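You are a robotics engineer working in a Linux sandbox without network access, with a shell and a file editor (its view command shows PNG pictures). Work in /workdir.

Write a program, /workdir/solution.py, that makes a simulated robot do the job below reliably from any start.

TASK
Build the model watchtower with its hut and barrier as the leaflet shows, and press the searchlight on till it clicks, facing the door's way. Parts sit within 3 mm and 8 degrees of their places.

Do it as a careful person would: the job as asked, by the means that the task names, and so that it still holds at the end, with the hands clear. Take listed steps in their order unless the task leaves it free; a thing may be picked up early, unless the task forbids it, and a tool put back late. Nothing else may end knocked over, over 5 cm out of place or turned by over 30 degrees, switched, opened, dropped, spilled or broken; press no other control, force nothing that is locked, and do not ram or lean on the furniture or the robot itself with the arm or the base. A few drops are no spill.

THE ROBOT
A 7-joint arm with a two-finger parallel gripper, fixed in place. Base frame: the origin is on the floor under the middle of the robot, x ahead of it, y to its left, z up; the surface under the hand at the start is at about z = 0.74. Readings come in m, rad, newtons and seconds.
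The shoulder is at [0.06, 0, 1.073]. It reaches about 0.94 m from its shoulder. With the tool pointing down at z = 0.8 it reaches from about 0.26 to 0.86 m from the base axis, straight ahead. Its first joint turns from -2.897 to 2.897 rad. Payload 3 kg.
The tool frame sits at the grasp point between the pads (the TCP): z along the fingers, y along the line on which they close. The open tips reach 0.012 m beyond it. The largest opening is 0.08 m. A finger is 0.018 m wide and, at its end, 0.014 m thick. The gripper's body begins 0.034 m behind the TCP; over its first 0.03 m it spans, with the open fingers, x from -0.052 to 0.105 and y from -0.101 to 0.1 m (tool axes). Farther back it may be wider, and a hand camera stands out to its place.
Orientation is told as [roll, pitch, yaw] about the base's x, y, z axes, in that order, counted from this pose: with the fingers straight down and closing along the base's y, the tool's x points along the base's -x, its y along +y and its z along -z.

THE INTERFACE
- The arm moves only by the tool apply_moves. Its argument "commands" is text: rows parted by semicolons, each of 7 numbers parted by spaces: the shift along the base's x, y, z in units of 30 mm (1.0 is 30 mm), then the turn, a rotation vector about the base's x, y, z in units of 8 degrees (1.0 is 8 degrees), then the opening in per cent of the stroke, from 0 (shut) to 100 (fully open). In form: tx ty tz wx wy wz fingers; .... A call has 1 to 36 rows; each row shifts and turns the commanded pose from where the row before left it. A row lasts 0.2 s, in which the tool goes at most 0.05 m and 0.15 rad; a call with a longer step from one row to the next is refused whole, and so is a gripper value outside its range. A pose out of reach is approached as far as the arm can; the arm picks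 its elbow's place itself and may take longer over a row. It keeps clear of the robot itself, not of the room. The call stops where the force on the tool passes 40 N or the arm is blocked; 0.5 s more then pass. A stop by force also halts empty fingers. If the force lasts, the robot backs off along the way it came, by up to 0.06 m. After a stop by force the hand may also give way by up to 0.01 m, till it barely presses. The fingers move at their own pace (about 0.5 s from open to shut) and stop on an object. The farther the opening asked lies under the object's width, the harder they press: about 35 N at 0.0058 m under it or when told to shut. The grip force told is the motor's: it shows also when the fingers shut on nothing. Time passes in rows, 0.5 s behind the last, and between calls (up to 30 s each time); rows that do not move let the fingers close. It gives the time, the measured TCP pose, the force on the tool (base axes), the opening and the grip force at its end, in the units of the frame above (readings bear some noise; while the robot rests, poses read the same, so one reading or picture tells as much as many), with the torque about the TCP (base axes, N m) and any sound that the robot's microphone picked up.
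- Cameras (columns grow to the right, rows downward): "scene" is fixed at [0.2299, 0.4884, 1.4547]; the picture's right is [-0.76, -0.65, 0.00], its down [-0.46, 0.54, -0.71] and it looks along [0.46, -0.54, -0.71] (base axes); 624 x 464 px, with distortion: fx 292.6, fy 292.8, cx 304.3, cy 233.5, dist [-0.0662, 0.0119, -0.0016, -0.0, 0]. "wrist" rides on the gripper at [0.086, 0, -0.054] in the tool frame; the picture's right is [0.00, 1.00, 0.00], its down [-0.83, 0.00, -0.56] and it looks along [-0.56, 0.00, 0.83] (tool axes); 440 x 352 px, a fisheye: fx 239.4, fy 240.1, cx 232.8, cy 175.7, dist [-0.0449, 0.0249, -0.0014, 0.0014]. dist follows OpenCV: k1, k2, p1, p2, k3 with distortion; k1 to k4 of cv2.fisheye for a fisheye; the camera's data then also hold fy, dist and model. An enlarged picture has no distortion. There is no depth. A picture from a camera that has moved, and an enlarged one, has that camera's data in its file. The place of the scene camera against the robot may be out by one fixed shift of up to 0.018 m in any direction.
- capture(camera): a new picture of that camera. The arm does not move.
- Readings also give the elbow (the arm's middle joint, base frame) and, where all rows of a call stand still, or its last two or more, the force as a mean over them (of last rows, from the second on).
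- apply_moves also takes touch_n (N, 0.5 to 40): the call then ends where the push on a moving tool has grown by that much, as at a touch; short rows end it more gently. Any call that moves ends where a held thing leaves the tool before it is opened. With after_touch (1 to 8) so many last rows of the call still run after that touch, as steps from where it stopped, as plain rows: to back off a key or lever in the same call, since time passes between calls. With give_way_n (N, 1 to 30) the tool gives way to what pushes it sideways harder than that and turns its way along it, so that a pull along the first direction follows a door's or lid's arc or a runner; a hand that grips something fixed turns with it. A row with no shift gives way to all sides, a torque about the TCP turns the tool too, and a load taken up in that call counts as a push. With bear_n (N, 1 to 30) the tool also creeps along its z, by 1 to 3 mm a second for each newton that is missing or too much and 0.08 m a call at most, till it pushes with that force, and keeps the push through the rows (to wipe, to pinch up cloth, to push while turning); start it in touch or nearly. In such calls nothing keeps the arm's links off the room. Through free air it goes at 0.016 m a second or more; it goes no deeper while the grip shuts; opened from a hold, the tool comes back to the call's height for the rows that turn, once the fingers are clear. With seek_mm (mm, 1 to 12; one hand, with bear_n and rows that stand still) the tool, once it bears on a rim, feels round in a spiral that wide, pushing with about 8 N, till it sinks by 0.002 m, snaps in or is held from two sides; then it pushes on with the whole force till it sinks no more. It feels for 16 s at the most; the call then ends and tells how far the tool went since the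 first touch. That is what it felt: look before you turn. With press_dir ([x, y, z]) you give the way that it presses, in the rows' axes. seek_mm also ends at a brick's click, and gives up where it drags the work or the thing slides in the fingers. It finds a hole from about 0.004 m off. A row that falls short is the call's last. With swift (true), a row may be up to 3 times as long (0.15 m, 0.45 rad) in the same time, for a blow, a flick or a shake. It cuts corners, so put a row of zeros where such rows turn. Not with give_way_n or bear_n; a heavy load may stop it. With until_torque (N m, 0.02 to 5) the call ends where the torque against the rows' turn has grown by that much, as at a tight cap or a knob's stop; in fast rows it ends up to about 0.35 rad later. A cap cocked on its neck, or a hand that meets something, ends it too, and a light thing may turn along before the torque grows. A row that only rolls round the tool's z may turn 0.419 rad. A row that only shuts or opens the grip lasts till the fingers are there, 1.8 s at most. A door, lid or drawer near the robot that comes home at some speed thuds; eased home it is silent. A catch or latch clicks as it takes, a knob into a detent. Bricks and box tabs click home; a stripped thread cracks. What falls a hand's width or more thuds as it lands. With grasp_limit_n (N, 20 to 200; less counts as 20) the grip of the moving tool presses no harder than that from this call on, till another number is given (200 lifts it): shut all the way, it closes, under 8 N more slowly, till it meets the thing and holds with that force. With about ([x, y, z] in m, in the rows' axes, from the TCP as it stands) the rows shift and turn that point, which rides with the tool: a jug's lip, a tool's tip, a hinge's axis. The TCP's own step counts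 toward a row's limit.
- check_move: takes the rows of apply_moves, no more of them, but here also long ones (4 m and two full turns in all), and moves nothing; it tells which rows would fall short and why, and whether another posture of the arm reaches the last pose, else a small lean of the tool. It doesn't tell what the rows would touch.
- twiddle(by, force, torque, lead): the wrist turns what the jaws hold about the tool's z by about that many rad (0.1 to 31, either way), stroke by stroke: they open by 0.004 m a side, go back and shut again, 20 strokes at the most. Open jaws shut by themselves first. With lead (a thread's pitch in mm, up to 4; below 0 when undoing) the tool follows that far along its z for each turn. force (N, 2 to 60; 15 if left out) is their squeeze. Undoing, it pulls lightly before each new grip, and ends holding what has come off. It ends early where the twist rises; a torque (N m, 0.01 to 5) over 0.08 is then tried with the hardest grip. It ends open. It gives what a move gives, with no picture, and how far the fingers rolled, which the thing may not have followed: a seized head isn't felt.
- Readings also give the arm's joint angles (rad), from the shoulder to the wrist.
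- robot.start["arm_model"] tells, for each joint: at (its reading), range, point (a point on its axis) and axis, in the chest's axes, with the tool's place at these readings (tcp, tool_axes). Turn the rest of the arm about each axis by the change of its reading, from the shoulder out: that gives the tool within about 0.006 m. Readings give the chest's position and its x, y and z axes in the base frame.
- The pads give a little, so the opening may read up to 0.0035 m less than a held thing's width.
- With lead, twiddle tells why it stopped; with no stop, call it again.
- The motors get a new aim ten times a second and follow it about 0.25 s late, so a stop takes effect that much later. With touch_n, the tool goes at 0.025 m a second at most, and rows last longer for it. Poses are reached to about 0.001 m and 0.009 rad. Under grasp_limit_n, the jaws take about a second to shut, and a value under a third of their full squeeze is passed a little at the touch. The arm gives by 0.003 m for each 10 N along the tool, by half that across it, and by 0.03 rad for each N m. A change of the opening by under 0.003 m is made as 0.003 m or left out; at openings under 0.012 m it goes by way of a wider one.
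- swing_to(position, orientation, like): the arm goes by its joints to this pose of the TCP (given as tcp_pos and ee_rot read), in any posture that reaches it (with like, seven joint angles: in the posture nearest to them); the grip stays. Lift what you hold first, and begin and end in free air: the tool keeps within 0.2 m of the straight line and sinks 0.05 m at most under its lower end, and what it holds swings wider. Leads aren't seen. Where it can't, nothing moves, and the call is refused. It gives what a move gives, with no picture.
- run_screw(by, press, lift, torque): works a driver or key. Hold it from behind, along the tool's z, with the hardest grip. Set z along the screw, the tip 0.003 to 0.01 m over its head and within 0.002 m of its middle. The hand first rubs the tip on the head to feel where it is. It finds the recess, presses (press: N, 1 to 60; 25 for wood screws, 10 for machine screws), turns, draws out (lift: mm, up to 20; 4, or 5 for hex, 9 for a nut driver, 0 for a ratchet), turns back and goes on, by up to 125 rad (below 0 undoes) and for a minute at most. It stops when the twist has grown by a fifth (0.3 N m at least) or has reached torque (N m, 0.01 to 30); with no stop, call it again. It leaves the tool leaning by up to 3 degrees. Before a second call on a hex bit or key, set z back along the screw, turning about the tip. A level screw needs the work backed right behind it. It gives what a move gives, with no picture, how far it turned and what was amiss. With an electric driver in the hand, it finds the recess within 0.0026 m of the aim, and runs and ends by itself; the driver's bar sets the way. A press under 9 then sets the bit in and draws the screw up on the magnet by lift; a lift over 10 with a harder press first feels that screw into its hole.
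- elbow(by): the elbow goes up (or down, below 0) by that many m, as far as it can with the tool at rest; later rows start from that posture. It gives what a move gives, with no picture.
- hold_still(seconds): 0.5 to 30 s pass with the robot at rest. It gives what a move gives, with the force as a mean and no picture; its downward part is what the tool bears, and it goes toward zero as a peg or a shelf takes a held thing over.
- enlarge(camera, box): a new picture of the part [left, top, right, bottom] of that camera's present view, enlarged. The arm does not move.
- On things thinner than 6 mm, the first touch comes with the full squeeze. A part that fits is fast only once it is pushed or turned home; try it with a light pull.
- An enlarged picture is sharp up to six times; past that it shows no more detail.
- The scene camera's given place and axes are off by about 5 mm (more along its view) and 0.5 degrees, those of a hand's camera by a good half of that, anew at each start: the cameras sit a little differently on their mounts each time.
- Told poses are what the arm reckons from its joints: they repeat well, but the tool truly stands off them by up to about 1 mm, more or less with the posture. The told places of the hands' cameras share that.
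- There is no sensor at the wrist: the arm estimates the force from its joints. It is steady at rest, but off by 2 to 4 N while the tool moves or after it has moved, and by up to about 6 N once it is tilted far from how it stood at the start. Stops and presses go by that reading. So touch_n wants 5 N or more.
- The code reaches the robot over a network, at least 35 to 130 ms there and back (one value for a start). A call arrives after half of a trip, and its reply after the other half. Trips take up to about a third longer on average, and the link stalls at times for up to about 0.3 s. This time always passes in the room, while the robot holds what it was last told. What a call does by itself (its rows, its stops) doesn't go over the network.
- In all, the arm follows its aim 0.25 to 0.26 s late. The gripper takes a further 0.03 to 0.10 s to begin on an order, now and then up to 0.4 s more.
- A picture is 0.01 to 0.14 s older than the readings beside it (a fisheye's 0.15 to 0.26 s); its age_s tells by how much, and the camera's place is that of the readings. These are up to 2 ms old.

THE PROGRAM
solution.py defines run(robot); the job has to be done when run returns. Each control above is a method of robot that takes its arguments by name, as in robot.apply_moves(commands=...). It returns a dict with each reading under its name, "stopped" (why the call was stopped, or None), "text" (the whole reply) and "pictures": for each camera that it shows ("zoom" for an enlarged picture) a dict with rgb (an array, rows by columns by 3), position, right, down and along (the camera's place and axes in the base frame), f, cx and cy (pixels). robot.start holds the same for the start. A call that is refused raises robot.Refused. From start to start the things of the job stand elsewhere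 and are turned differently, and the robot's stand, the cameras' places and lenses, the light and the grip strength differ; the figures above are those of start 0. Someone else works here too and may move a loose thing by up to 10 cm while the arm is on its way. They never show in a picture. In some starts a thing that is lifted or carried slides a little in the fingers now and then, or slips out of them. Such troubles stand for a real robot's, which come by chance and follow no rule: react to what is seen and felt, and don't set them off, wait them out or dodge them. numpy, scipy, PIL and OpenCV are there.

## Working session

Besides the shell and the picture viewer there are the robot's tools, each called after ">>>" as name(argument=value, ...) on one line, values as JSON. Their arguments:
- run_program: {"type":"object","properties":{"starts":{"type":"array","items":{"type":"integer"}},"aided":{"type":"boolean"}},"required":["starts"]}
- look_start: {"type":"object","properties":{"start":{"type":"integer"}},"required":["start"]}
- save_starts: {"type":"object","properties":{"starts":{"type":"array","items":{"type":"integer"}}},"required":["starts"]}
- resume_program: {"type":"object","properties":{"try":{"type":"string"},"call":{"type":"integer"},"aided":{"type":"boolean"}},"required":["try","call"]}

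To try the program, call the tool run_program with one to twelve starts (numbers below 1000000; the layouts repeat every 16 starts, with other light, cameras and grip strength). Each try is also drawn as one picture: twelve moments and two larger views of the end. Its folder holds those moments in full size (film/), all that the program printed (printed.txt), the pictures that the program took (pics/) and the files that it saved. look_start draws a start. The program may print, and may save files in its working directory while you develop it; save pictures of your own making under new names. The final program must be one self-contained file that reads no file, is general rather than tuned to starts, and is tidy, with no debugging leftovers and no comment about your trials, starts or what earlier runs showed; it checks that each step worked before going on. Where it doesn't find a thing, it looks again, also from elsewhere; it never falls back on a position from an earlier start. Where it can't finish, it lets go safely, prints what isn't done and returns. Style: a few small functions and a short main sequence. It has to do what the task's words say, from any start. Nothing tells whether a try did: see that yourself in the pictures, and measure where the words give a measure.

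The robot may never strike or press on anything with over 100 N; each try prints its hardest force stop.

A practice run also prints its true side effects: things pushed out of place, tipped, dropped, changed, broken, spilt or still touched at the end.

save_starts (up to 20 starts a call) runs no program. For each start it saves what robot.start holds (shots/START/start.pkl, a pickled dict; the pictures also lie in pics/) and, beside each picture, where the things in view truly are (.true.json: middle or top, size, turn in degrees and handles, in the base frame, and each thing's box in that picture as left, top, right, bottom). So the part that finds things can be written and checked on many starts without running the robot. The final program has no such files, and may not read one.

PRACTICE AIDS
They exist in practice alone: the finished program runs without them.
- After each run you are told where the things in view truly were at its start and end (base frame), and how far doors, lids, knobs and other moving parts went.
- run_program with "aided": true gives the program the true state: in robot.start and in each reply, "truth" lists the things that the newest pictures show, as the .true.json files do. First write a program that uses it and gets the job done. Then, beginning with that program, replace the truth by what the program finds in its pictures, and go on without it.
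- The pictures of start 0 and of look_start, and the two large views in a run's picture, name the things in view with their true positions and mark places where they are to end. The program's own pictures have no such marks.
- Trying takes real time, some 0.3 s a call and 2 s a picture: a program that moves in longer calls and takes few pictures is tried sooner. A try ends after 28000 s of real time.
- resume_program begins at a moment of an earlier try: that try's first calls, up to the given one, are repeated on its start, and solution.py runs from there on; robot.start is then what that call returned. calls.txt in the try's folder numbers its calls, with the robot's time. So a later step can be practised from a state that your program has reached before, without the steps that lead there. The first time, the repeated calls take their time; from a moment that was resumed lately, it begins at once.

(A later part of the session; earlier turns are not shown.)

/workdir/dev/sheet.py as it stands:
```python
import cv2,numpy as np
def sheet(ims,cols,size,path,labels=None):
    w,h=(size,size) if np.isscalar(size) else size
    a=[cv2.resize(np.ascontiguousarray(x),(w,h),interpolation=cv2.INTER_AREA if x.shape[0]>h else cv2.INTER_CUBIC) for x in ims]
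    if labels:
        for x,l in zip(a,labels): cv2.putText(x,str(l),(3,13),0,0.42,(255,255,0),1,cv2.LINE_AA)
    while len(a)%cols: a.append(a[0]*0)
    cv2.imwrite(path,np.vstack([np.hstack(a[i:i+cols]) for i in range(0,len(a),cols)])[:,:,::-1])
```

```bash
cd /workdir && ls -la . src dev runs && wc -l src/*.py && cat src/1_geometry.py src/2_kit.py
```

```text
.:
total 40
drwxr-xr-x  9 agent agent 4096 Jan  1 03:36 .
drwxr-xr-x 22 root  root  4096 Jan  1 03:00 ..
drwxr-xr-x  3 agent agent 4096 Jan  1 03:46 dev
drwxr-xr-x  2 agent agent 4096 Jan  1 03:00 pics
drwxr-xr-x 15 agent agent 4096 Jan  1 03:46 runs
drwxr-xr-x 18 agent agent 4096 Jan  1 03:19 shots
-rw-r--r--  1 agent agent 2094 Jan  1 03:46 solution.py
drwxr-xr-x  2 agent agent 4096 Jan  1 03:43 src
drwxr-xr-x  3 agent agent 4096 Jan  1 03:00 start0
drwxr-xr-x  2 agent agent 4096 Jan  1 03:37 tmp

dev:
total 68
drwxr-xr-x 3 agent agent 4096 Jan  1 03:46 .
drwxr-xr-x 9 agent agent 4096 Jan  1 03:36 ..
drwxr-xr-x 2 agent agent 4096 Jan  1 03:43 __pycache__
-rw-r--r-- 1 agent agent  631 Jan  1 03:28 e1.py
-rw-r--r-- 1 agent agent  662 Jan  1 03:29 e2.py
-rw-r--r-- 1 agent agent 1185 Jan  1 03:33 e3.py
-rw-r--r-- 1 agent agent 1465 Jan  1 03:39 e4.py
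-rw-r--r-- 1 agent agent 2094 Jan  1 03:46 e5.py
-rw-r--r-- 1 agent agent 5839 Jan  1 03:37 fitdims.py
-rw-r--r-- 1 agent agent 1262 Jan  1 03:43 lib.py
-rw-r--r-- 1 agent agent 2880 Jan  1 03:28 mini.py
-rw-r--r-- 1 agent agent 2277 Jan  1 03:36 rectp.py
-rw-r--r-- 1 agent agent  495 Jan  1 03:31 sheet.py
-rw-r--r-- 1 agent agent 1141 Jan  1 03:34 v1.py
-rw-r--r-- 1 agent agent  964 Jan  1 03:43 v2.py
-rw-r--r-- 1 agent agent 1458 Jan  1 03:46 v3.py

runs:
total 60
drwxr-xr-x 15 agent agent 4096 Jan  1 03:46 .
drwxr-xr-x  9 agent agent 4096 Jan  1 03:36 ..
drwxr-xr-x  4 agent agent 4096 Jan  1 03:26 002_start13
drwxr-xr-x  4 agent agent 4096 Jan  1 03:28 003_start14
drwxr-xr-x  4 agent agent 4096 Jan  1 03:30 004_start14
drwxr-xr-x  4 agent agent 4096 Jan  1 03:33 005_start12
drwxr-xr-x  4 agent agent 4096 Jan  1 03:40 006_start3
drwxr-xr-x  4 agent agent 4096 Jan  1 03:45 007_start17
drwxr-xr-x  4 agent agent 4096 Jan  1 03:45 007_start20
drwxr-xr-x  4 agent agent 4096 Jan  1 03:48 008_start19
drwxr-xr-x  4 agent agent 4096 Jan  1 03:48 008_start22
drwxr-xr-x  4 agent agent 4096 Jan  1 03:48 008_start23
drwxr-xr-x  4 agent agent 4096 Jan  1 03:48 008_start28
drwxr-xr-x  4 agent agent 4096 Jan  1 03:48 008_start29
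drwxr-xr-x  4 agent agent 4096 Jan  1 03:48 008_start31

src:
total 52
drwxr-xr-x 2 agent agent  4096 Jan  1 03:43 .
drwxr-xr-x 9 agent agent  4096 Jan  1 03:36 ..
-rw-r--r-- 1 agent agent  7000 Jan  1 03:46 1_geometry.py
-rw-r--r-- 1 agent agent  5983 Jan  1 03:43 2_kit.py
-rw-r--r-- 1 agent agent 11018 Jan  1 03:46 3_vision.py
-rw-r--r-- 1 agent agent  5493 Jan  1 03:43 4_arm.py
-rw-r--r-- 1 agent agent  6902 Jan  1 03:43 5_bench.py
  173 src/1_geometry.py
  104 src/2_kit.py
  204 src/3_vision.py
  107 src/4_arm.py
  122 src/5_bench.py
  710 total
"""Builds the model watchtower, leaflet step by leaflet step.

Every part is a small solid model whose edges are fitted to enlarged wrist pictures. A planner picks
grasps and ways that the arm reaches and that keep the hand clear; a part that cannot go to its
place in one grasp is set down and taken anew. Shapes are given in mm, all else in m and rad.
"""
import itertools

import cv2
import numpy as np
from scipy.spatial import ConvexHull
from scipy.spatial.distance import cdist
from scipy.spatial.transform import Rotation

MM = 0.001
DEG = np.pi / 180
TABLE = 0.74


class Trouble(Exception):
    """A step did not work; the text says why."""


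# ---------------------------------------------------------------- poses (4 x 4 matrices)

def frame(at=(0, 0, 0), turn=(0, 0, 0)):
    pose = np.eye(4)
    pose[:3, :3] = cv2.Rodrigues(np.array(turn, float))[0]
    pose[:3, 3] = at
    return pose


def spin(angle):
    return frame(turn=(0, 0, angle))


def inverse(pose):
    back = np.eye(4)
    back[:3, :3] = pose[:3, :3].T
    back[:3, 3] = -pose[:3, 3] @ pose[:3, :3]
    return back


def carry(pose, points):
    return np.asarray(points) @ pose[:3, :3].T + pose[:3, 3]


def raised(pose, height):
    return frame((0, 0, height)) @ pose


def difference(start, end):
    """Shift and rotation vector, in the outer axes, that lead from one pose to another."""
    return end[:3, 3] - start[:3, 3], cv2.Rodrigues(end[:3, :3] @ start[:3, :3].T)[0].ravel()


def nudged(pose, shift, turn):
    moved = frame(turn=turn) @ pose
    moved[:3, 3] = pose[:3, 3] + shift
    return moved


def apart(one, other):
    return tuple(np.linalg.norm(part) for part in difference(one, other))


def unit(vectors):
    return vectors / (np.linalg.norm(vectors, axis=-1, keepdims=True) + 1e-12)


def bearing(vector):
    return np.arctan2(vector[1], vector[0])


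def wrapped(angle):
    return (angle + np.pi) % (2 * np.pi) - np.pi


# ---------------------------------------------------------------- solid models

def block(x, y, z):
    """Corners of a box; each argument is a (from, to) pair or a width about zero."""
    spans = [(-s / 2, s / 2) if np.isscalar(s) else s for s in (x, y, z)]
    return np.array(list(itertools.product(*spans))) * MM


def lathe(profile, sides=20):
    """Corners of a body turned about z from (radius, z) pairs."""
    angles = np.arange(sides) * 2 * np.pi / sides
    return np.array([(r * np.cos(a), r * np.sin(a), z) for r, z in profile for a in angles]) * MM


def all_round(corners, quarters=range(4)):
    return [carry(spin(q * np.pi / 2), corners) for q in quarters]


def hull_edges(hull):
    """Ends and face normals of each edge of a convex hull."""
    for face, others in enumerate(hull.neighbors):
        for other in others[others > face]:
            normals = hull.equations[[face, other], :3]
            if normals[0] @ normals[1] < 0.9999:
                yield hull.points[np.intersect1d(*hull.simplices[[face, other]])], normals


class Shape:
    """Convex solids, given as (colour, corners, ...), with marks along their edges and spots on their skin."""

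    def __init__(self, *groups, pitch=4 * MM, shade=0.0):
        self.shade = shade
        self.solids = [(colour, ConvexHull(corners)) for colour, *many in groups for corners in many]
        planes = [np.unique(hull.equations.round(7), axis=0) for _, hull in self.solids]
        self.planes = np.vstack(planes)
        self.first_planes = np.cumsum([0] + [len(p) for p in planes[:-1]])
        self.corners = np.vstack([hull.points[hull.vertices] for _, hull in self.solids])
        self.middle = (self.corners.min(0) + self.corners.max(0)) / 2
        self.radius = np.linalg.norm(self.corners - self.middle, axis=1).max()
        self.mark_edges(pitch)
        self.spot_skin(pitch)
        self.cloud = np.vstack([self.corners, self.marks, self.spots])

    def depth(self, points):
        """How far points lie inside the shape; below zero outside."""
        heights = points @ self.planes[:, :3].T + self.planes[:, 3]
        return -np.maximum.reduceat(heights, self.first_planes, axis=1).min(1)

    def mark_edges(self, pitch):
        marks = []
        for _, hull in self.solids:
            for (a, b), normals in hull_edges(hull):
                length = np.linalg.norm(b - a)
                count = max(1, round(length / pitch))
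                if length > 0.6 * MM:
                    marks += [np.r_[a + (b - a) * (i + 0.5) / count, (b - a) / count, normals.ravel()]
                              for i in range(count)]
        marks = np.array(marks)
        open_faces = [self.depth(marks[:, :3] + 0.05 * MM * (marks[:, a:a + 3] - marks[:, b:b + 3])) < 0
                      for a, b in ((6, 9), (9, 6))]
        marks = marks[(open_faces[0] | open_faces[1]) & (self.depth(marks[:, :3]) < 0.01 * MM)]
        self.marks, self.spans, self.sides = marks[:, :3], marks[:, 3:6], marks[:, 6:].reshape(-1, 2, 3)
        self.rounded = np.sum(self.sides[:, 0] * self.sides[:, 1], axis=1) > np.cos(19 * DEG)

    def spot_skin(self, pitch):
        random, spots, normals, colours = np.random.default_rng(0), [], [], []
        for colour, hull in self.solids:
            triangles = hull.points[hull.simplices]
            areas = np.linalg.norm(np.cross(*(triangles[:, 1:] - triangles[:, :1]).transpose(1, 0, 2)), axis=1)
            chosen = random.choice(len(areas), int(hull.area / pitch ** 2) + 8, p=areas / areas.sum())
            spots.append(np.einsum("nk,nkd->nd", random.dirichlet([1, 1, 1], len(chosen)), triangles[chosen]))
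            normals.append(hull.equations[chosen, :3])
            colours += [colour] * len(chosen)
        spots, normals = np.vstack(spots), np.vstack(normals)
        bare = self.depth(spots + 0.02 * MM * normals) < 0
        self.spots, self.normals, self.colours = spots[bare], normals[bare], np.array(colours)[bare]

    def hides(self, points, eye, margin=-0.15 * MM):
        """Which points the shape, grown by the margin, hides from the eye (all in its own axes)."""
        rays = eye - points - 0.015 * unit(eye - points)
        heights = points @ self.planes[:, :3].T + self.planes[:, 3] - margin
        slopes = rays @ self.planes[:, :3].T + 1e-12
        crossing = -heights / slopes
        enter = np.maximum.reduceat(np.where(slopes < 0, crossing, 0), self.first_planes, axis=1)
        leave = np.minimum.reduceat(np.where(slopes > 0, crossing, 1), self.first_planes, axis=1)
        return (np.maximum(enter, 0) < np.minimum(leave, 1)).any(1)

    def marks_seen_from(self, eye):
        facing = np.einsum("nsd,nd->ns", self.sides, unit(eye - self.marks)) > 0
        seen = np.flatnonzero(np.where(self.rounded, facing[:, 0] != facing[:, 1], facing.any(1)))
        return seen[~self.hides(self.marks[seen], eye)]

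    def spots_seen_from(self, eye):
        seen = np.flatnonzero(np.sum(self.normals * unit(eye - self.spots), axis=1) > 0.2)
        return seen[~self.hides(self.spots[seen], eye)]


# ---------------------------------------------------------------- the kit, the leaflet and the hand

def peg(width, depth, foot, height, x=0, y=0):
    top = foot + height
    corners = [block(width, depth, (foot, top - 1.5)), block(width - 3, depth - 3, (top - 1.5, top))]
    return np.vstack(corners) + np.array([x, y, 0]) * MM


def pane(width, x, z):
    """A door or window on the front (-y) of a body of this width."""
    return block(x, (-width / 2 - 0.05, -width / 2 + 0.3), z)


def windows(width, spans, z, quarters=range(4)):
    return ("black", *[corners for x in spans for corners in all_round(pane(width, x, z), quarters)])


def drum(profile):
    return carry(frame((0, 0, 28 * MM), (np.pi / 2, 0, 0)), lathe(profile))


class Part:
    """A part, its seat on the part under it, and the faces by which it can be gripped.

    A grip is (closing axis, its span along that axis, rectangles that the pads may press on), the
    rectangles given along the two other axes. Square parts look the same after a quarter turn.
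    """

    def __init__(self, name, shape, under=None, seat=(0, 0, 0), grips=(), square=False, peg_height=8):
        self.name, self.shape, self.under, self.grips, self.square = name, shape, under, grips, square
        self.seat, self.peg_height = frame(np.array(seat) * MM), peg_height * MM

    def alike(self, pose):
        return [pose @ spin(q * np.pi / 2) for q in range(4 if self.square else 1)]

    def off(self, pose, other):
        """Distance and angle between two poses, as far as they can be told apart."""
        return min((apart(pose, same) for same in self.alike(other)), key=lambda gap: gap[1])


def walls(width, height):
    return [(axis, (-width / 2, width / 2), [((-width / 2, width / 2), (0, height))]) for axis in (0, 1)]


def storey(name, width, height, under, seat, colour, *trim, square=True):
    shape = Shape((colour, block(width, width, (0, height))), ("grey", peg(30, 30, height, 8)), *trim)
    return Part(name, shape, under, seat, walls(width, height), square)


BASE = Part("tower base", Shape(
    ("soil", block(170, 130, (0, 22))), ("grey", block(170, (-58, -28), (21.7, 22.05))),
    ("green", block(170, (-65, -58), (21.7, 22.05)), block(170, (-28, 65), (21.7, 22.05))),
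    ("grey", peg(30, 30, 22, 8, -35, 20), peg(18, 18, 22, 7, 48, 28), peg(12, 8, 22, 5, -35, -11),
     peg(11, 11, 22, 7, 63, -43)), pitch=5 * MM))
HUT = Part("sentry hut", Shape(
    ("green", block(34, 34, (0, 42))), ("grey", peg(18, 18, 42, 7)), ("red", pane(34, 16.4, (0, 34))),
    windows(34, [14], (22, 33.7), (1, 2, 3))), BASE, (48, 28, 22), walls(34, 42), peg_height=7)
DOOR = storey("door storey", 44, 52, BASE, (-35, 20, 22), "grey", ("red", pane(44, 18.6, (17.4, 48.2))), square=False)
HUT_ROOF = Part("pointed roof", Shape(("red", np.vstack([block(42, 42, (0, 9)), [0, 0, 22.5 * MM]]))),
                HUT, (0, 0, 42), walls(42, 9), True, 7)
SLIT = storey("slit storey", 44, 38, DOOR, (0, 0, 52), "grey", windows(44, [(-14, -4), (4, 14)], (20, 22.6)))
STAIR = Part("door stair", Shape(
    ("grey", block(24, (-16, -8), (0, 6)), block(24, (-8, 0), (0, 12)), block(24, (0, 8), (0, 18))), pitch=3 * MM),
    BASE, (-35, -11, 22), [(0, (-12, 12), [((-16, -8), (0, 6)), ((-8, 0), (0, 12)), ((0, 8), (0, 18))]),
                           (1, (-16, 8), [((-12, 12), (0, 6))])], peg_height=5)
WINDOW = storey("window storey", 44, 45, SLIT, (0, 0, 38), "grey", windows(44, [16], (16, 33.6)))
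BARRIER = Part("striped barrier", Shape(
    ("grey", block(22, 22, (0, 24)), *[block((x, x + 9), 4, (18, 22)) for x in (-65, -47, -29)]),
    ("red", *[block((x, x + 9), 4, (18, 22)) for x in (-56, -38, -20)]),
    ("black", block((-62, -57.3), 4.8, (0, 18))), pitch=3 * MM), BASE, (63, -43, 22), walls(22, 24), peg_height=7)
LEDGE = storey("tower ledge", 58, 14, WINDOW, (0, 0, 45), "brown")
CABIN = storey("lookout cabin", 54, 36, LEDGE, (0, 0, 14), "grey",
               windows(54, [(x - 4.9, x + 4.9) for x in (-18, -6, 6, 18)], (13.1, 30)))
ROOF = Part("railed roof", Shape(
    ("grey", block(58, 58, (0, 13.3)), *all_round(block(51.8, (24.7, 25.9), (22.3, 23.5))),
     *all_round(block((24.7, 25.9), (24.7, 25.9), (13.3, 22.3)))),
    ("yellow", lathe([(2.5, 13.3), (2.5, 19.5), (1.7, 21)]))), CABIN, (0, 0, 36), walls(58, 13), True)
LAMP = Part("searchlight", Shape(
    ("black", lathe([(10, 0), (10, 8)]), lathe([(4, 8), (4, 20)])),
    ("grey", drum([(6, -11.2), (10, -7.2), (10, 10), (9, 11)])), ("yellow", drum([(8.9, 10.9), (8.9, 11.1), (3, 11.9)])),
    pitch=2.5 * MM), ROOF, (0, 0, 13.3),
    [(0, (-10, 10), [((-9, 7), (25, 31))]), (1, (-11.8, 11.2), [((-5, 5), (23, 33))])])
STEPS = [HUT, DOOR, HUT_ROOF, SLIT, STAIR, WINDOW, BARRIER, LEDGE, CABIN, ROOF, LAMP]

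LEAFLET = Part("leaflet", Shape(("paper", carry(frame(turn=(62 * DEG, 0, 0)), block(420, (0, 297), (0, 2)))),
                                pitch=10 * MM, shade=12 * MM))
SCENE_CAMERA = Part("scene camera", Shape(("black", block(100, 100, (-40, 100))), pitch=20 * MM))

CAMERA = frame((0.086, 0, -0.054))
CAMERA[:3, :3] = unit(np.array([[0, 1, 0], [-0.828, 0, -0.56], [-0.56, 0, 0.828]])).T
PALM = Shape(("grey", np.vstack([block(42, 196, (-42, -34)), block(50, 206, (-60, -42)), block(62, 206, (-112, -90))]),
              block((-52, -25), 36, (-87, -45)), block(64, 230, (-132, -88)), lathe([(62, -170), (62, -110)], 8),
              carry(CAMERA, block(30, 28, (-31, -3))), np.vstack([block((25, 35), 14, (-103, -88)),
                                                                 block((85, 95), 14, (-80, -64))])),
             pitch=20 * MM, shade=2 * MM)
FINGER = Shape(("grey", block(18, (0, 14), (-8, 12)), np.vstack([block(18, (6, 14), (-8, -7)), block(21, (12, 27), (-26, -24))]),
                block(21, (12, 27), (-36, -24))), shade=1.5 * MM)


def hand(tool, opening):
    """The hand's shapes and poses."""
    return [(PALM, tool)] + [(FINGER, tool @ spin(a) @ frame((0, opening / 2, 0))) for a in (0, np.pi)]
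```

```bash
cd /workdir && cat src/3_vision.py src/4_arm.py
```

```text
# ---------------------------------------------------------------- pictures

def sample(image, pixels):
    """Colours at sub-pixel places."""
    flat = pixels.reshape(-1, 2).astype(np.float32)
    rows = np.resize(flat, (len(flat) // 1024 + 1, 1024, 2))
    found = cv2.remap(image, rows, None, cv2.INTER_LINEAR, borderMode=cv2.BORDER_REPLICATE)
    return found.reshape(-1, 3)[:len(flat)].reshape(*pixels.shape[:-1], 3)


class View:
    """An enlarged picture, its camera, and the (shape, pose) pairs known to stand in its way."""

    def __init__(self, picture, mount=np.eye(4), screens=()):
        self.rgb = picture["rgb"].astype(np.float32)
        self.tone = cv2.GaussianBlur(np.log(self.rgb + 25), (0, 0), 0.8)
        self.grey = np.median(self.tone[::4, ::4], axis=(0, 1))
        self.size = np.array(self.rgb.shape[1::-1])
        self.focal, self.centre = picture["f"], np.array([picture["cx"], picture["cy"]])
        self.told = frame(picture["position"])
        self.told[:3, :3] = Rotation.from_matrix(np.array([picture[k] for k in ("right", "down", "along")]).T).as_matrix()
        self.pose = self.told @ mount
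        self.screens = list(screens)
        self.maps = {}

    @property
    def eye(self):
        return self.pose[:3, 3]

    def local(self, points):
        return (points - self.eye) @ self.pose[:3, :3]

    def pixels(self, points):
        local = self.local(points)
        return local[..., :2] / np.maximum(local[..., 2:], MM) * self.focal + self.centre

    def on_level(self, pixels, height):
        """Where the rays through these pixels meet a level plane."""
        rays = np.c_[(pixels - self.centre) / self.focal, np.ones(len(pixels))] @ self.pose[:3, :3].T
        return self.eye + rays * (height - self.eye[2]) / np.minimum(rays[:, 2:], -0.01)

    def scale(self, point):
        """Pixels per metre at a point."""
        return self.focal / max(self.local(point)[2], 0.02)

    def shows(self, points):
        pixels = self.pixels(points)
        free = ((pixels > 3) & (pixels < self.size - 4)).all(1)
        for shape, pose in self.screens:
            back = inverse(pose)
            free[free] = ~shape.hides(carry(back, points[free]), carry(back, self.eye), shape.shade)
        return free

    def edges_of(self, shape, pose, screened=True):
        """Places, pixels, picture directions and lengths of the edge marks in sight."""
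        seen = shape.marks_seen_from(carry(inverse(pose), self.eye))
        points, spans = carry(pose, shape.marks[seen]), shape.spans[seen] @ pose[:3, :3].T
        if screened:
            free = self.shows(points)
            points, spans = points[free], spans[free]
        strokes = self.pixels(points + spans / 2) - self.pixels(points - spans / 2)
        return points, self.pixels(points), unit(strokes), np.linalg.norm(strokes, axis=1)

    def nearest_edges(self, pixels, along, lengths, reach):
        """Offset (pixels) and contrast of the likeliest picture edge across each mark."""
        steps = np.arange(-np.ceil(reach) - 2, np.ceil(reach) + 3)
        taps = np.linspace(-0.4, 0.4, 5)[:, None] * (along * lengths[:, None])[:, None, None]
        across = steps[:, None, None] * (along @ [[0, 1], [-1, 0]])[:, None, None]
        profile = sample(self.tone, pixels[:, None, None] + across + taps).mean(2)
        slope = np.linalg.norm(profile[:, 2:] - profile[:, :-2], axis=2)
        before, here, after = slope[:, :-2], slope[:, 1:-1], slope[:, 2:]
        peaks = np.where((here >= before) & (here > after), here, 0)
        best = np.argmax(np.sqrt(peaks) * np.exp(-(steps[2:-2] / reach) ** 2), axis=1)
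        before, here, after, peak = (a[np.arange(len(best)), best] for a in (before, here, after, peaks))
        return steps[2:-2][best] + (after - before) / np.maximum(4 * here - 2 * (before + after), 1e-6) * (peak > 0), peak


def firmness(contrast):
    return contrast ** 2 / (contrast ** 2 + 0.06 ** 2)


def edge_terms(view, shape, pose, reach):
    """For each mark in sight: its place, the way it would have to move, how far (m), and a weight."""
    points, pixels, along, lengths = view.edges_of(shape, pose)
    if not len(points):
        return np.zeros((0, 3)), np.zeros((0, 3)), np.zeros(0), np.zeros(0)
    scale = view.scale(pose[:3, 3])
    reach = max(reach * scale, 1.5)
    offsets, contrast = view.nearest_edges(pixels, along, lengths, reach)
    across, local = along @ [[0, 1], [-1, 0]], view.local(points)
    ways = np.c_[across, -np.sum(across * local[:, :2], axis=1) / local[:, 2]] @ view.pose[:3, :3].T
    weights = firmness(contrast) * np.minimum(lengths / scale / (3 * MM), 1.5) / (1 + (2.5 * offsets / reach) ** 2)
    return points, ways, offsets * local[:, 2] / view.focal, weights


LOOSE = np.array([20 * MM, 20 * MM, 1 * MM, 0.2 * DEG, 0.2 * DEG, 30 * DEG])
REACHES = np.array([3, 2.5, 2, 1.5, 1, 1, 0.6, 0.6, 0.4]) * MM


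def fitted(shape, guess, views, play=LOOSE, axes=np.eye(4), reaches=REACHES):
    """The pose whose edges lie on the pictures' edges; play is the guess's doubt along and about the axes."""
    basis = np.kron(np.eye(2), axes[:3, :3])
    stiffness = basis @ np.diag(play ** -2.0) @ basis.T
    pose = guess
    for reach in reaches:
        normal, pull = stiffness.copy(), stiffness @ np.concatenate(difference(pose, guess))
        for view in views:
            points, ways, gaps, weights = edge_terms(view, shape, pose, reach)
            levers = np.c_[ways, np.cross(points - pose[:3, 3], ways)]
            weighted = levers.T * weights / (0.3 * MM + reach) ** 2
            normal, pull = normal + weighted @ levers, pull + weighted @ gaps
        step = np.linalg.solve(normal, pull)
        pose = nudged(pose, step[:3], step[3:])
    return pose


def mount_error(shape, pose, views):
    """The wrist camera's offset from its told place, from views of one thing on the table."""
    start, mount = pose, np.eye(4)
    stiffness = np.diag(np.r_[LOOSE * [1, 1, 0.5, 0.5, 0.5, 1], [3 * MM] * 3, [0.4 * DEG] * 3] ** -2.0)
    seen = [fitted(shape, pose, [view], np.array([5 * MM] * 3 + [0.5 * DEG] * 2 + [3 * DEG]), reaches=np.r_[6 * MM, 5 * MM, 4 * MM, REACHES])
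            for view in views]
    sightings = [(view, inverse(view.pose) @ found, edge_terms(view, shape, found, REACHES[-1])) for view, found in zip(views, seen)]
    for _ in range(4):
        normal = stiffness.copy()
        pull = stiffness @ np.concatenate(difference(pose, start) + difference(mount, np.eye(4)))
        for (view, local, (points, ways, gaps, weights)), found in zip(sightings, seen):
            camera = view.told @ mount
            anew = camera @ local @ inverse(found)
            model, ways = carry(pose @ inverse(found), points), ways @ anew[:3, :3].T
            gaps = gaps + np.sum((carry(anew, points) - model) * ways, axis=1)
            levers = np.c_[ways, np.cross(model - pose[:3, 3], ways),
                           -ways @ view.told[:3, :3], -np.cross(model - camera[:3, 3], ways) @ view.told[:3, :3]]
            weighted = levers.T * weights / (1.5 * MM) ** 2
            normal, pull = normal + weighted @ levers, pull + weighted @ gaps
        step = np.linalg.solve(normal, pull)
        pose, mount = nudged(pose, step[:3], step[3:6]), nudged(mount, step[6:9], step[9:])
    return mount


# ---------------------------------------------------------------- recognising

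def edge_maps(view, shrink):
    """For eight directions, how clearly an edge of that direction lies near each pixel of the shrunk picture."""
    if shrink not in view.maps:
        small = cv2.resize(view.tone, None, fx=shrink, fy=shrink, interpolation=cv2.INTER_AREA)
        right, down = (cv2.Sobel(small, -1, *order) / 4 for order in ((1, 0), (0, 1)))
        slopes = [np.linalg.norm(down * np.cos(a) - right * np.sin(a), axis=2) for a in np.arange(8) * np.pi / 8]
        maps = [cv2.dilate(firmness(np.maximum(slopes[i] - 1.5 * slopes[i - 4], 0)), np.ones((2, 2))) for i in range(8)]
        view.maps[shrink] = np.array([np.pad(m - 0.6 * cv2.GaussianBlur(m, (0, 0), 5), 1) for m in maps], np.float32)
    return view.maps[shrink]


def searched(shape, stances, view, centre, radius, cell=2 * MM, keep=2):
    """The stances (poses about the origin), shifted level to within radius of centre, that best match the edges."""
    shrink = min(1, round(1.3 / (cell * view.scale(centre)), 2))
    maps = edge_maps(view, shrink)
    line = np.arange(-radius, radius + cell / 2, cell)
    shifts = np.array([(x, y, 0) for x in line for y in line if np.hypot(x, y) <= radius])
    steps, found = (shifts @ view.pose[:3, :3]).astype(np.float32).T[:, :, None], []
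    for stance in stances:
        pose = frame((*centre[:2], 0)) @ stance
        points, _, along, lengths = view.edges_of(shape, pose, screened=False)
        chosen = np.searchsorted(np.cumsum(lengths), (np.arange(90) + 0.5) / 90 * lengths.sum())
        x, y, z = view.local(points[chosen]).astype(np.float32).T[:, None] + steps
        columns, rows = (np.clip(a / z * np.float32(view.focal * shrink) + np.float32((c + 0.5) * shrink + 1.5), 0, n - 1).astype(np.int32)
                         for a, c, n in zip((x, y), view.centre, maps.shape[:0:-1]))
        directions = (np.round(bearing(along[chosen].T) * 8 / np.pi) % 8).astype(np.int32)
        scores = maps.ravel()[(directions * maps.shape[1] + rows) * maps.shape[2] + columns].mean(1)
        found.append((scores.max(), frame(shifts[scores.argmax()]) @ pose))
    best = []
    for _, pose in sorted(found, key=lambda f: -f[0]):
        if len(best) < keep and all(d > 5 * cell or a > 20 * DEG for d, a in (apart(pose, other) for other in best)):
            best.append(pose)
    return best


def edge_support(shape, pose, views, within=0.5 * MM):
    """The length (m) of the shape's edges that the pictures confirm, and the length in sight."""
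    confirmed = total = 0
    for view in views:
        _, pixels, along, lengths = view.edges_of(shape, pose)
        if len(pixels):
            scale = view.scale(carry(pose, shape.middle))
            near = max(within * scale, 1.2)
            offsets, contrast = view.nearest_edges(pixels, along, lengths, 1.5 * near)
            confirmed += lengths @ (firmness(1.5 * contrast) * np.exp(-(offsets / near) ** 4)) / scale
            total += lengths.sum() / scale
    return confirmed, total


def tints(view, pixels):
    """Brightness, redness and yellowness at pixels, against the grey of the table."""
    red, green, blue = np.moveaxis(sample(view.tone, pixels) - view.grey, -1, 0)
    return np.stack([(red + green) / 2, red - green, green - blue], -1)


def stances(part, step, lying=False):
    """The part resting on the table at the origin, turned all ways."""
    rests = part.rests if lying else [np.eye(4)]
    return [spin(angle) @ frame((*-carry(rest, part.shape.middle)[:2], TABLE)) @ rest for rest in rests
            for angle in np.arange(0, np.pi / 2 if part.square and abs(rest[2, 2]) > 0.99 else 2 * np.pi, step)]


# ---------------------------------------------------------------- the arm

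DOWN = np.diag([-1.0, 1, -1, 1])
STROKE = 0.08


class Arm:
    """The robot's kinematics, its moves and its newest readings."""

    def __init__(self, robot):
        model, chest = robot.start["arm_model"], np.array(robot.start["chest position"])
        self.robot, self.state = robot, robot.start
        self.rest, self.limits = np.array(model["at"]), np.array(model["range"])
        self.points, self.axes = np.array(model["point"]) + chest, unit(np.array(model["axis"]))
        self.rest_tool = self.aim = self.tool
        self.opening = STROKE

    @property
    def tool(self):
        return frame(self.state["tcp_pos"], Rotation.from_euler("xyz", self.state["ee_rot"]).as_rotvec()) @ DOWN

    @property
    def joints(self):
        return np.array(self.state["joint angles"])

    @property
    def width(self):
        return self.state["gripper_width"]

    def chain(self, joints):
        """Points and axes of the joints, and the tool's poses, for rows of joint angles."""
        pose, points, axes = np.tile(np.eye(4), (len(joints), 1, 1)), [], []
        for point, axis, angles in zip(self.points, self.axes, (joints - self.rest).T):
            points.append(pose[:, :3, :3] @ point + pose[:, :3, 3])
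            axes.append(pose[:, :3, :3] @ axis)
            step = np.tile(np.eye(4), (len(joints), 1, 1))
            step[:, :3, :3] = Rotation.from_rotvec(np.outer(angles, axis)).as_matrix()
            step[:, :3, 3] = point - step[:, :3, :3] @ point
            pose = pose @ step
        return np.stack(points, 1), np.stack(axes, 1), pose @ self.rest_tool

    def postures(self, tools):
        """Joint angles for tool poses, elbow up, and how far (rad) they stay from stops; below 0 is out of reach."""
        tools = np.array(tools)
        joints = np.tile([0, 0.3, 0, 1.8, 0, 1.1, 0], (len(tools), 1))
        joints[:, 0] = bearing((tools[:, :3, 3] - 0.21 * tools[:, :3, 2] - self.points[0]).T)
        joints[:, 6] = joints[:, 0] - bearing(tools[:, :3, 1].T) + np.pi / 2
        for _ in range(25):
            points, axes, reached = self.chain(joints)
            turn = Rotation.from_matrix(tools[:, :3, :3] @ reached[:, :3, :3].transpose(0, 2, 1)).as_rotvec()
            error = np.c_[tools[:, :3, 3] - reached[:, :3, 3], 0.3 * turn, -0.3 * joints[:, 2]]
            levers = np.dstack([np.cross(axes, reached[:, None, :3, 3] - points), 0.3 * axes, 0 * axes[..., 0]])
            levers[:, 2, 6] = 0.3
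            step = np.linalg.solve(levers @ levers.transpose(0, 2, 1) + 2e-4 * np.eye(7), levers @ error[..., None])
            joints += step[..., 0] / np.maximum(1, np.abs(step).max(1) / 0.5)
        middle = self.limits[6].mean()
        joints[:, 6] = middle + wrapped(joints[:, 6] - middle)
        ease = np.minimum(joints - self.limits[:, 0], self.limits[:, 1] - joints)
        ease[:, 3] = np.minimum(ease[:, 3], joints[:, 3] - 0.7)
        ease[:, 5] = np.minimum(ease[:, 5], joints[:, 5] - 0.15)
        return joints, np.where(np.abs(error).max(1) < MM, ease.min(1), -1)

    def link_balls(self, joints):
        """Middles of balls, 0.065 m in radius, that cover the forearm and the wrist."""
        points, axes, _ = (a[0] for a in self.chain(joints[None]))
        spine = np.vstack([np.linspace(points[3], points[5], 9), np.linspace(points[5], points[6], 4)])
        return np.vstack([spine, spine[4:11] + 0.06 * axes[5], spine[4:11] - 0.06 * axes[5]])

    def follow(self, poses, stride=0.04, **options):
        """Moves through the poses and comes to rest; tells why it stopped short, if it did."""
        rows = []
        for start, end in zip([self.aim, *poses], poses):
            shift, turn = difference(start, end)
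            count = int(max(np.linalg.norm(shift) / stride, np.linalg.norm(turn) / 0.13)) + 1
            rows += [np.r_[shift / 0.03, turn / (8 * DEG)] / count] * count
        rows.append(np.zeros(6))
        for first in range(0, len(rows), 36):
            text = ";".join(" ".join(f"{v:.4f}" for v in (*row, 100 * self.opening / STROKE))
                            for row in rows[first:first + 36])
            self.state = self.robot.apply_moves(commands=text, **options)
            if self.state["stopped"]:
                self.aim = self.tool
                return self.state["stopped"]
        shift, turn = difference(poses[-1] if poses else self.aim, self.tool)
        if np.linalg.norm(shift) > 4 * MM or np.linalg.norm(turn) > 2 * DEG:
            self.aim = self.tool
            return "fell short"
        if poses:
            self.aim = nudged(poses[-1], shift / 4, turn / 4)
        return None

    def set_fingers(self, opening):
        self.opening = float(np.clip(opening, 0, STROKE))
        self.follow([])

    def picture(self, point, radius):
        """An enlarged wrist picture of the ball about this point."""
        lens = self.robot.start["pictures"]["wrist"]
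        local = carry(inverse(self.tool @ CAMERA), point)
        slant = np.arctan2(np.linalg.norm(local[:2]), local[2])
        size = np.array(lens["rgb"].shape[1::-1])
        half = np.clip(lens["f"] * np.arctan(radius / np.linalg.norm(local)), 36, 140)
        middle = np.clip(unit(local[:2]) * slant * lens["f"] + [lens["cx"], lens["cy"]], half, size - half)
        box = [int(v) for v in (*(middle - half), *(middle + half))]
        return self.robot.enlarge(camera="wrist", box=box)["pictures"]["zoom"]
```

```bash
cd /workdir && cat src/5_bench.py dev/lib.py dev/e5.py dev/v3.py
```

```text
# ---------------------------------------------------------------- the bench: where things are, and ways round them

class Bench:
    """What is known of the scene, with moves and looks that respect it."""

    def __init__(self, robot):
        self.arm = Arm(robot)
        self.poses = {SCENE_CAMERA: frame(robot.start["pictures"]["scene"]["position"])}
        self.built = []
        self.held, self.grasp = None, None
        self.mount = np.eye(4)
        self.floor = 1.05

    def cloud(self, without=()):
        """Points on all known things, each with the extra room to be left round it."""
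        extra = {LEAFLET: 8 * MM, SCENE_CAMERA: 20 * MM}
        return np.vstack([np.c_[carry(pose, part.shape.cloud), np.full(len(part.shape.cloud), extra.get(part, 0))]
                          for part, pose in self.poses.items() if part not in without])

    def slack(self, tool, opening, cloud, joints=None, load=None):
        """Room (m) left round the hand, a (shape, pose) load and, given its joints, the arm, beyond what they need."""
        least = 0.05
        for shape, pose in hand(tool, opening) + ([load] if load else []):
            need = 4 * MM if shape is PALM else 1.5 * MM
            near = cloud[np.sum((cloud[:, :3] - carry(pose, shape.middle)) ** 2, axis=1) < (shape.radius + 0.05) ** 2]
            lowest = carry(pose, shape.corners)[:, 2].min()
            near = near[near[:, 2] > lowest - 0.05]
            gaps = -shape.depth(carry(inverse(pose), near[:, :3])) - near[:, 3] if len(near) else [1]
            least = min(least, np.min(gaps) - need, lowest - TABLE - need)
        if joints is not None:
            balls = self.arm.link_balls(joints)
            high = cloud[cloud[:, 2] > balls[:, 2].min() - 0.12]
            if len(high):
                least = min(least, (cdist(balls, high[:, :3]) - high[:, 3]).min() - 0.075)
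        return least

    def way_slack(self, poses, cloud):
        """The least room along a row of tool poses, with what the hand holds."""
        joints, ease = self.arm.postures(poses)
        opening = self.arm.width if self.held else max(self.arm.width, self.arm.opening)
        loads = [self.held and (self.held.shape, pose @ inverse(self.grasp)) for pose in poses]
        rooms = [self.slack(pose, opening, cloud, q, load) for pose, q, load in zip(poses, joints, loads)]
        return np.where(ease > -0.15, rooms, -1)

    def way_to(self, goal):
        """Tool poses to the goal: the joints' straight line, lifted as little as keeps it clear."""
        start, cloud = self.arm.aim, self.cloud()
        begin, end = self.arm.joints, self.arm.postures([goal])[0][0]
        count = int(max(np.abs(end - begin).max() / 0.11, apart(start, goal)[0] / 0.02)) + 2
        line = self.arm.chain(np.linspace(begin, end, count))[2]
        shares = np.linspace(0, 1, count)[:, None]
        first, last = (np.concatenate(difference(a, b)) for a, b in ((line[0], start), (line[-1], goal)))
        line = [nudged(pose, fix[:3], fix[3:]) for pose, fix in zip(line, first * (1 - shares) + last * shares)]
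        low = max(min(start[2, 3], goal[2, 3]), self.floor)
        for height in np.arange(low, max(low + 0.01, 1.2), 0.04):
            over = [raised(pose, max(0, height - pose[2, 3])) for pose in line]
            up, down = straight(start, over[0]), straight(over[-1], goal)
            rooms = self.way_slack(up + over + down, cloud)
            middle = rooms[len(up):len(up) + count]
            if rooms.min() > min(rooms[0] - MM, 0) and middle.min() > min(0.015, middle[0] - MM, middle[-1] - MM):
                return over[:len(up) > 1] + over[1:] + down[1:][-1:]
        return None

    def travel(self, goal):
        way = self.way_to(goal)
        if way is None:
            raise Trouble("no clear way for the arm")
        self.move(way)

    def move(self, poses, **options):
        stopped = self.arm.follow(poses, **options)
        if stopped:
            raise Trouble(f"the arm stopped: {stopped}")

    def snap(self, point, radius, without=()):
        """A view of the ball about a point from where the hand is."""
        tool, eye = self.arm.tool, (self.arm.tool @ CAMERA)[:3, 3]
        screens = hand(tool, self.arm.width)
        if self.held and self.held not in without:
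            screens.append((self.held.shape, tool @ inverse(self.grasp)))
        for part, pose in self.poses.items():
            toward, ray = carry(pose, part.shape.middle) - eye, unit(point - eye)
            if part not in without and np.linalg.norm(np.cross(toward, ray)) < part.shape.radius + 1.5 * radius:
                screens.append((part.shape, pose))
        return View(self.arm.picture(point, radius), self.mount, screens)

    def viewpoints(self, point, side, distance, slant, without):
        """Reachable, clear tool poses that see the point, the ones nearest to the wish first."""
        lead = (18 if self.held else 6) * DEG
        sight = carry(CAMERA, [0, -np.sin(lead), np.cos(lead)]) - CAMERA[:3, 3]
        wishes = sorted(itertools.product(np.arange(-180, 180, 20), (0, -12, 12, 24), (1, 1.25, 1.6)),
                        key=lambda w: abs(w[0]) / 30 + abs(w[1]) / 15 + 4 * (w[2] - 1))
        tools = []
        for turn, more, farther in wishes:
            tool = spin(side + turn * DEG) @ frame(turn=(0, 34 * DEG - lead - slant - more * DEG, 0)) @ DOWN
            tools.append(frame(point - carry(tool, CAMERA[:3, 3] + sight * distance * farther)) @ tool)
        cloud, (joints, ease) = self.cloud(), self.arm.postures(tools)
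        probes = point + 12 * MM * np.vstack([np.eye(3), -np.eye(3)[:2]])
        for tool, q in itertools.compress(zip(tools, joints), ease > 0.05):
            eye, load = (tool @ CAMERA)[:3, 3], self.held and (self.held.shape, tool @ inverse(self.grasp))
            hidden = any(part.shape.hides(carry(inverse(pose), probes), carry(inverse(pose), eye)).any()
                         for part, pose in self.poses.items() if part not in without)
            if tool[2, 3] > self.floor and not hidden and self.slack(tool, STROKE, cloud, q, load) > 0.015:
                yield tool

    def look(self, point, radius, side=None, distance=0.22, slant=40 * DEG, without=()):
        """Goes to see the point, looking toward the bearing side if that can be done; None if nothing can."""
        side = bearing(point) if side is None else side
        for tool in itertools.islice(self.viewpoints(point, side, distance, slant, without), 5):
            way = self.way_to(tool)
            if way:
                self.move(way)
                return self.snap(point, radius, without)
        return None


def straight(start, end, step=0.015):
    shift, turn = difference(start, end)
    count = int(np.ceil(np.linalg.norm(shift) / step - 0.1)) + 1
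    return [nudged(start, shift * share, turn * share) for share in np.linspace(0, 1, count)]
import glob,sys,os,pickle,json,time
sys.path.insert(0,'/workdir/dev')
from sheet import sheet
for _f in sorted(glob.glob('/workdir/src/*.py')): exec(compile(open(_f).read(),_f,'exec'))
ALL={p.name:p for p in [BASE,LEAFLET]+STEPS}
def true_pose(t):
    p=ALL[t['name']]
    if p is LEAFLET: return frame(t['centre'][:2]+[TABLE])@spin(t['yaw']*DEG)@frame((0,-p.shape.middle[1],0))
    if t['tilt']>30: return frame(t['centre'])@spin(t['yaw']*DEG)@frame(turn=(0,-np.pi/2,0))@frame(-p.shape.middle)
    return frame(t['centre'][:2]+[TABLE if t['foot_top_z'][0]<0.742 else t['foot_top_z'][0]])@spin(t['yaw']*DEG)@frame(-p.shape.middle*[1,1,0])
def truth_of(i):
    T={}
    for c in ['scene','wrist']:
        for t in json.load(open(f'/workdir/shots/{i%16}/pics/000_{c}.true.json'))['things']: T[t['name']]=t
    return T
def draw(v,items,k=1,col=(0,255,255)):
    im=cv2.resize(v.rgb.astype(np.uint8),None,fx=k,fy=k,interpolation=cv2.INTER_CUBIC)
    for sh,pose in items:
        _,px,al,ln=v.edges_of(sh,pose,screened=sh not in (PALM,FINGER))
        for p,a,l in zip(px,al,ln):
            if np.abs(p).max()<5000 and l<500: cv2.line(im,tuple((((p-a*l*.2+.5)*k-.5)*16).astype(int)),tuple((((p+a*l*.2+.5)*k-.5)*16).astype(int)),col,1,cv2.LINE_AA,4)
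    return im
import sys; sys.path.insert(0,'/workdir/dev')
from lib import *
def run(robot):
    b=Bench(robot); log=[]; T={t['name']:t for t in robot.start['truth']}
    en=robot.enlarge; last={}
    class W:
        start=robot.start; apply_moves=robot.apply_moves
        @staticmethod
        def enlarge(**k):
            r=en(**k); last['r']=r; T.update({t['name']:t for t in r['truth']}); return r
    b.arm.robot=W
    def keep(tag,v,point):
        if v is None: print('no view',tag); return
        log.append(dict(tag=tag,pic=last['r']['pictures']['zoom'],tool=b.arm.tool,point=point,truth=last['r']['truth']))
    c=np.array(T['tower base']['centre']); be=bearing(c)
    keep('find',b.look(c,0.17,distance=0.42,slant=25*DEG),c)
    p=np.array([0.9*np.cos(be),0.9*np.sin(be),0.87])
    v=b.look(p,0.45,distance=0.6,slant=60*DEG); keep('leaflet',v,p)
    S=[spin(be-np.pi/2+a)@frame((0,-.07,TABLE)) for a in np.arange(-50,51,2)*DEG]
    C=[fitted(LEAFLET.shape,q,[v],reaches=REACHES*5) for q in searched(LEAFLET.shape,S,v,p,0.25,8*MM,3)]
    q=max(C,key=lambda q:np.divide(*edge_support(LEAFLET.shape,q,[v],3*MM)))
    print(carry(q,LEAFLET.shape.middle).round(3),round(bearing(q[:,0])/DEG,1),np.divide(*edge_support(LEAFLET.shape,q,[v],3*MM)).round(2))
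    b.poses[LEAFLET]=q; b.floor=0.86
    for s,sl in ((-90,45),(-20,55),(0,15),(90,45),(170,30)):
        keep('calib',b.look(c,0.1,side=be+s*DEG,distance=0.28,slant=sl*DEG),c)
    for r in (0.48,0.78):
        for a in (-0.3,0,0.3):
            p=np.array([r*np.cos(be+a/r),r*np.sin(be+a/r),0.75])
            keep('tile',b.look(p,0.21,distance=0.4,slant=18*DEG),p)
    names=sorted([n for n in T if n not in('leaflet','tower base')],key=lambda n:bearing(T[n]['centre']))
    rng=np.random.default_rng(int(c[0]*1000))
    for k,s in enumerate((-50,60)):
        for n in names[::1 if k else -1]:
            p=np.array(T[n]['centre'][:2]+[0.76])+np.r_[rng.uniform(-.015,.015,2),0]
            keep(n,b.look(p,0.06,side=bearing(p)+s*DEG,distance=0.28),p)
    pickle.dump(dict(log=log,leaflet=q,truth=T,start=robot.start),open('log.pkl','wb'))
from lib import *
ims=[]
for f in sys.argv[1:]:
    D=pickle.load(open(f+'/log.pkl','rb')); L=D['log']; T=D['truth']
    mk=lambda e,m=np.eye(4):View(e['pic'],m,hand(e['tool'],0.08))
    e=L[0]; v=mk(e); t=time.time()
    C=searched(BASE.shape,stances(BASE,3*DEG),v,e['point']+[.02,.02,0],0.06,4*MM,4)
    C=[fitted(BASE.shape,c,[v],reaches=np.r_[5*MM,4*MM,REACHES]) for c in C]
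    print(time.time()-t,[(np.round(np.array(apart(c,true_pose(T['tower base'])))/[MM,DEG],1),np.round(edge_support(BASE.shape,c,[v]),2)) for c in C])
    base=C[0]; ims.append(draw(v,[(BASE.shape,base)]))
    e=L[1]; v=mk(e); t=time.time(); be=bearing(e['point'])
    S=[spin(be-np.pi/2+a)@frame((0,-.07,TABLE)) for a in np.arange(-50,51,2)*DEG]
    C=searched(LEAFLET.shape,S,v,e['point'],0.25,8*MM,3)
    C=[fitted(LEAFLET.shape,c,[v],reaches=REACHES*5) for c in C]
    print(time.time()-t,[(c[:2,3].round(3),round(bearing(c[:,0])/DEG,1),np.round(edge_support(LEAFLET.shape,c,[v],3*MM),2)) for c in C])
    ims.append(draw(v,[(LEAFLET.shape,C[0])]))
    V=[mk(e) for e in L if e['tag']=='calib']
    m=mount_error(BASE.shape,base,V); print('mount',difference(np.eye(4),m)[0].round(4),(difference(np.eye(4),m)[1]/DEG).round(2))
    V=[mk(e,m) for e in L if e['tag']=='calib']; base=fitted(BASE.shape,base,V); print(base[:3,3].round(4),T['tower base']['centre'])
    print([ (difference(base,fitted(BASE.shape,base,[v]))[0]/MM).round(1) for v in V])
sheet(ims,4,400,'tmp/a.png')
```

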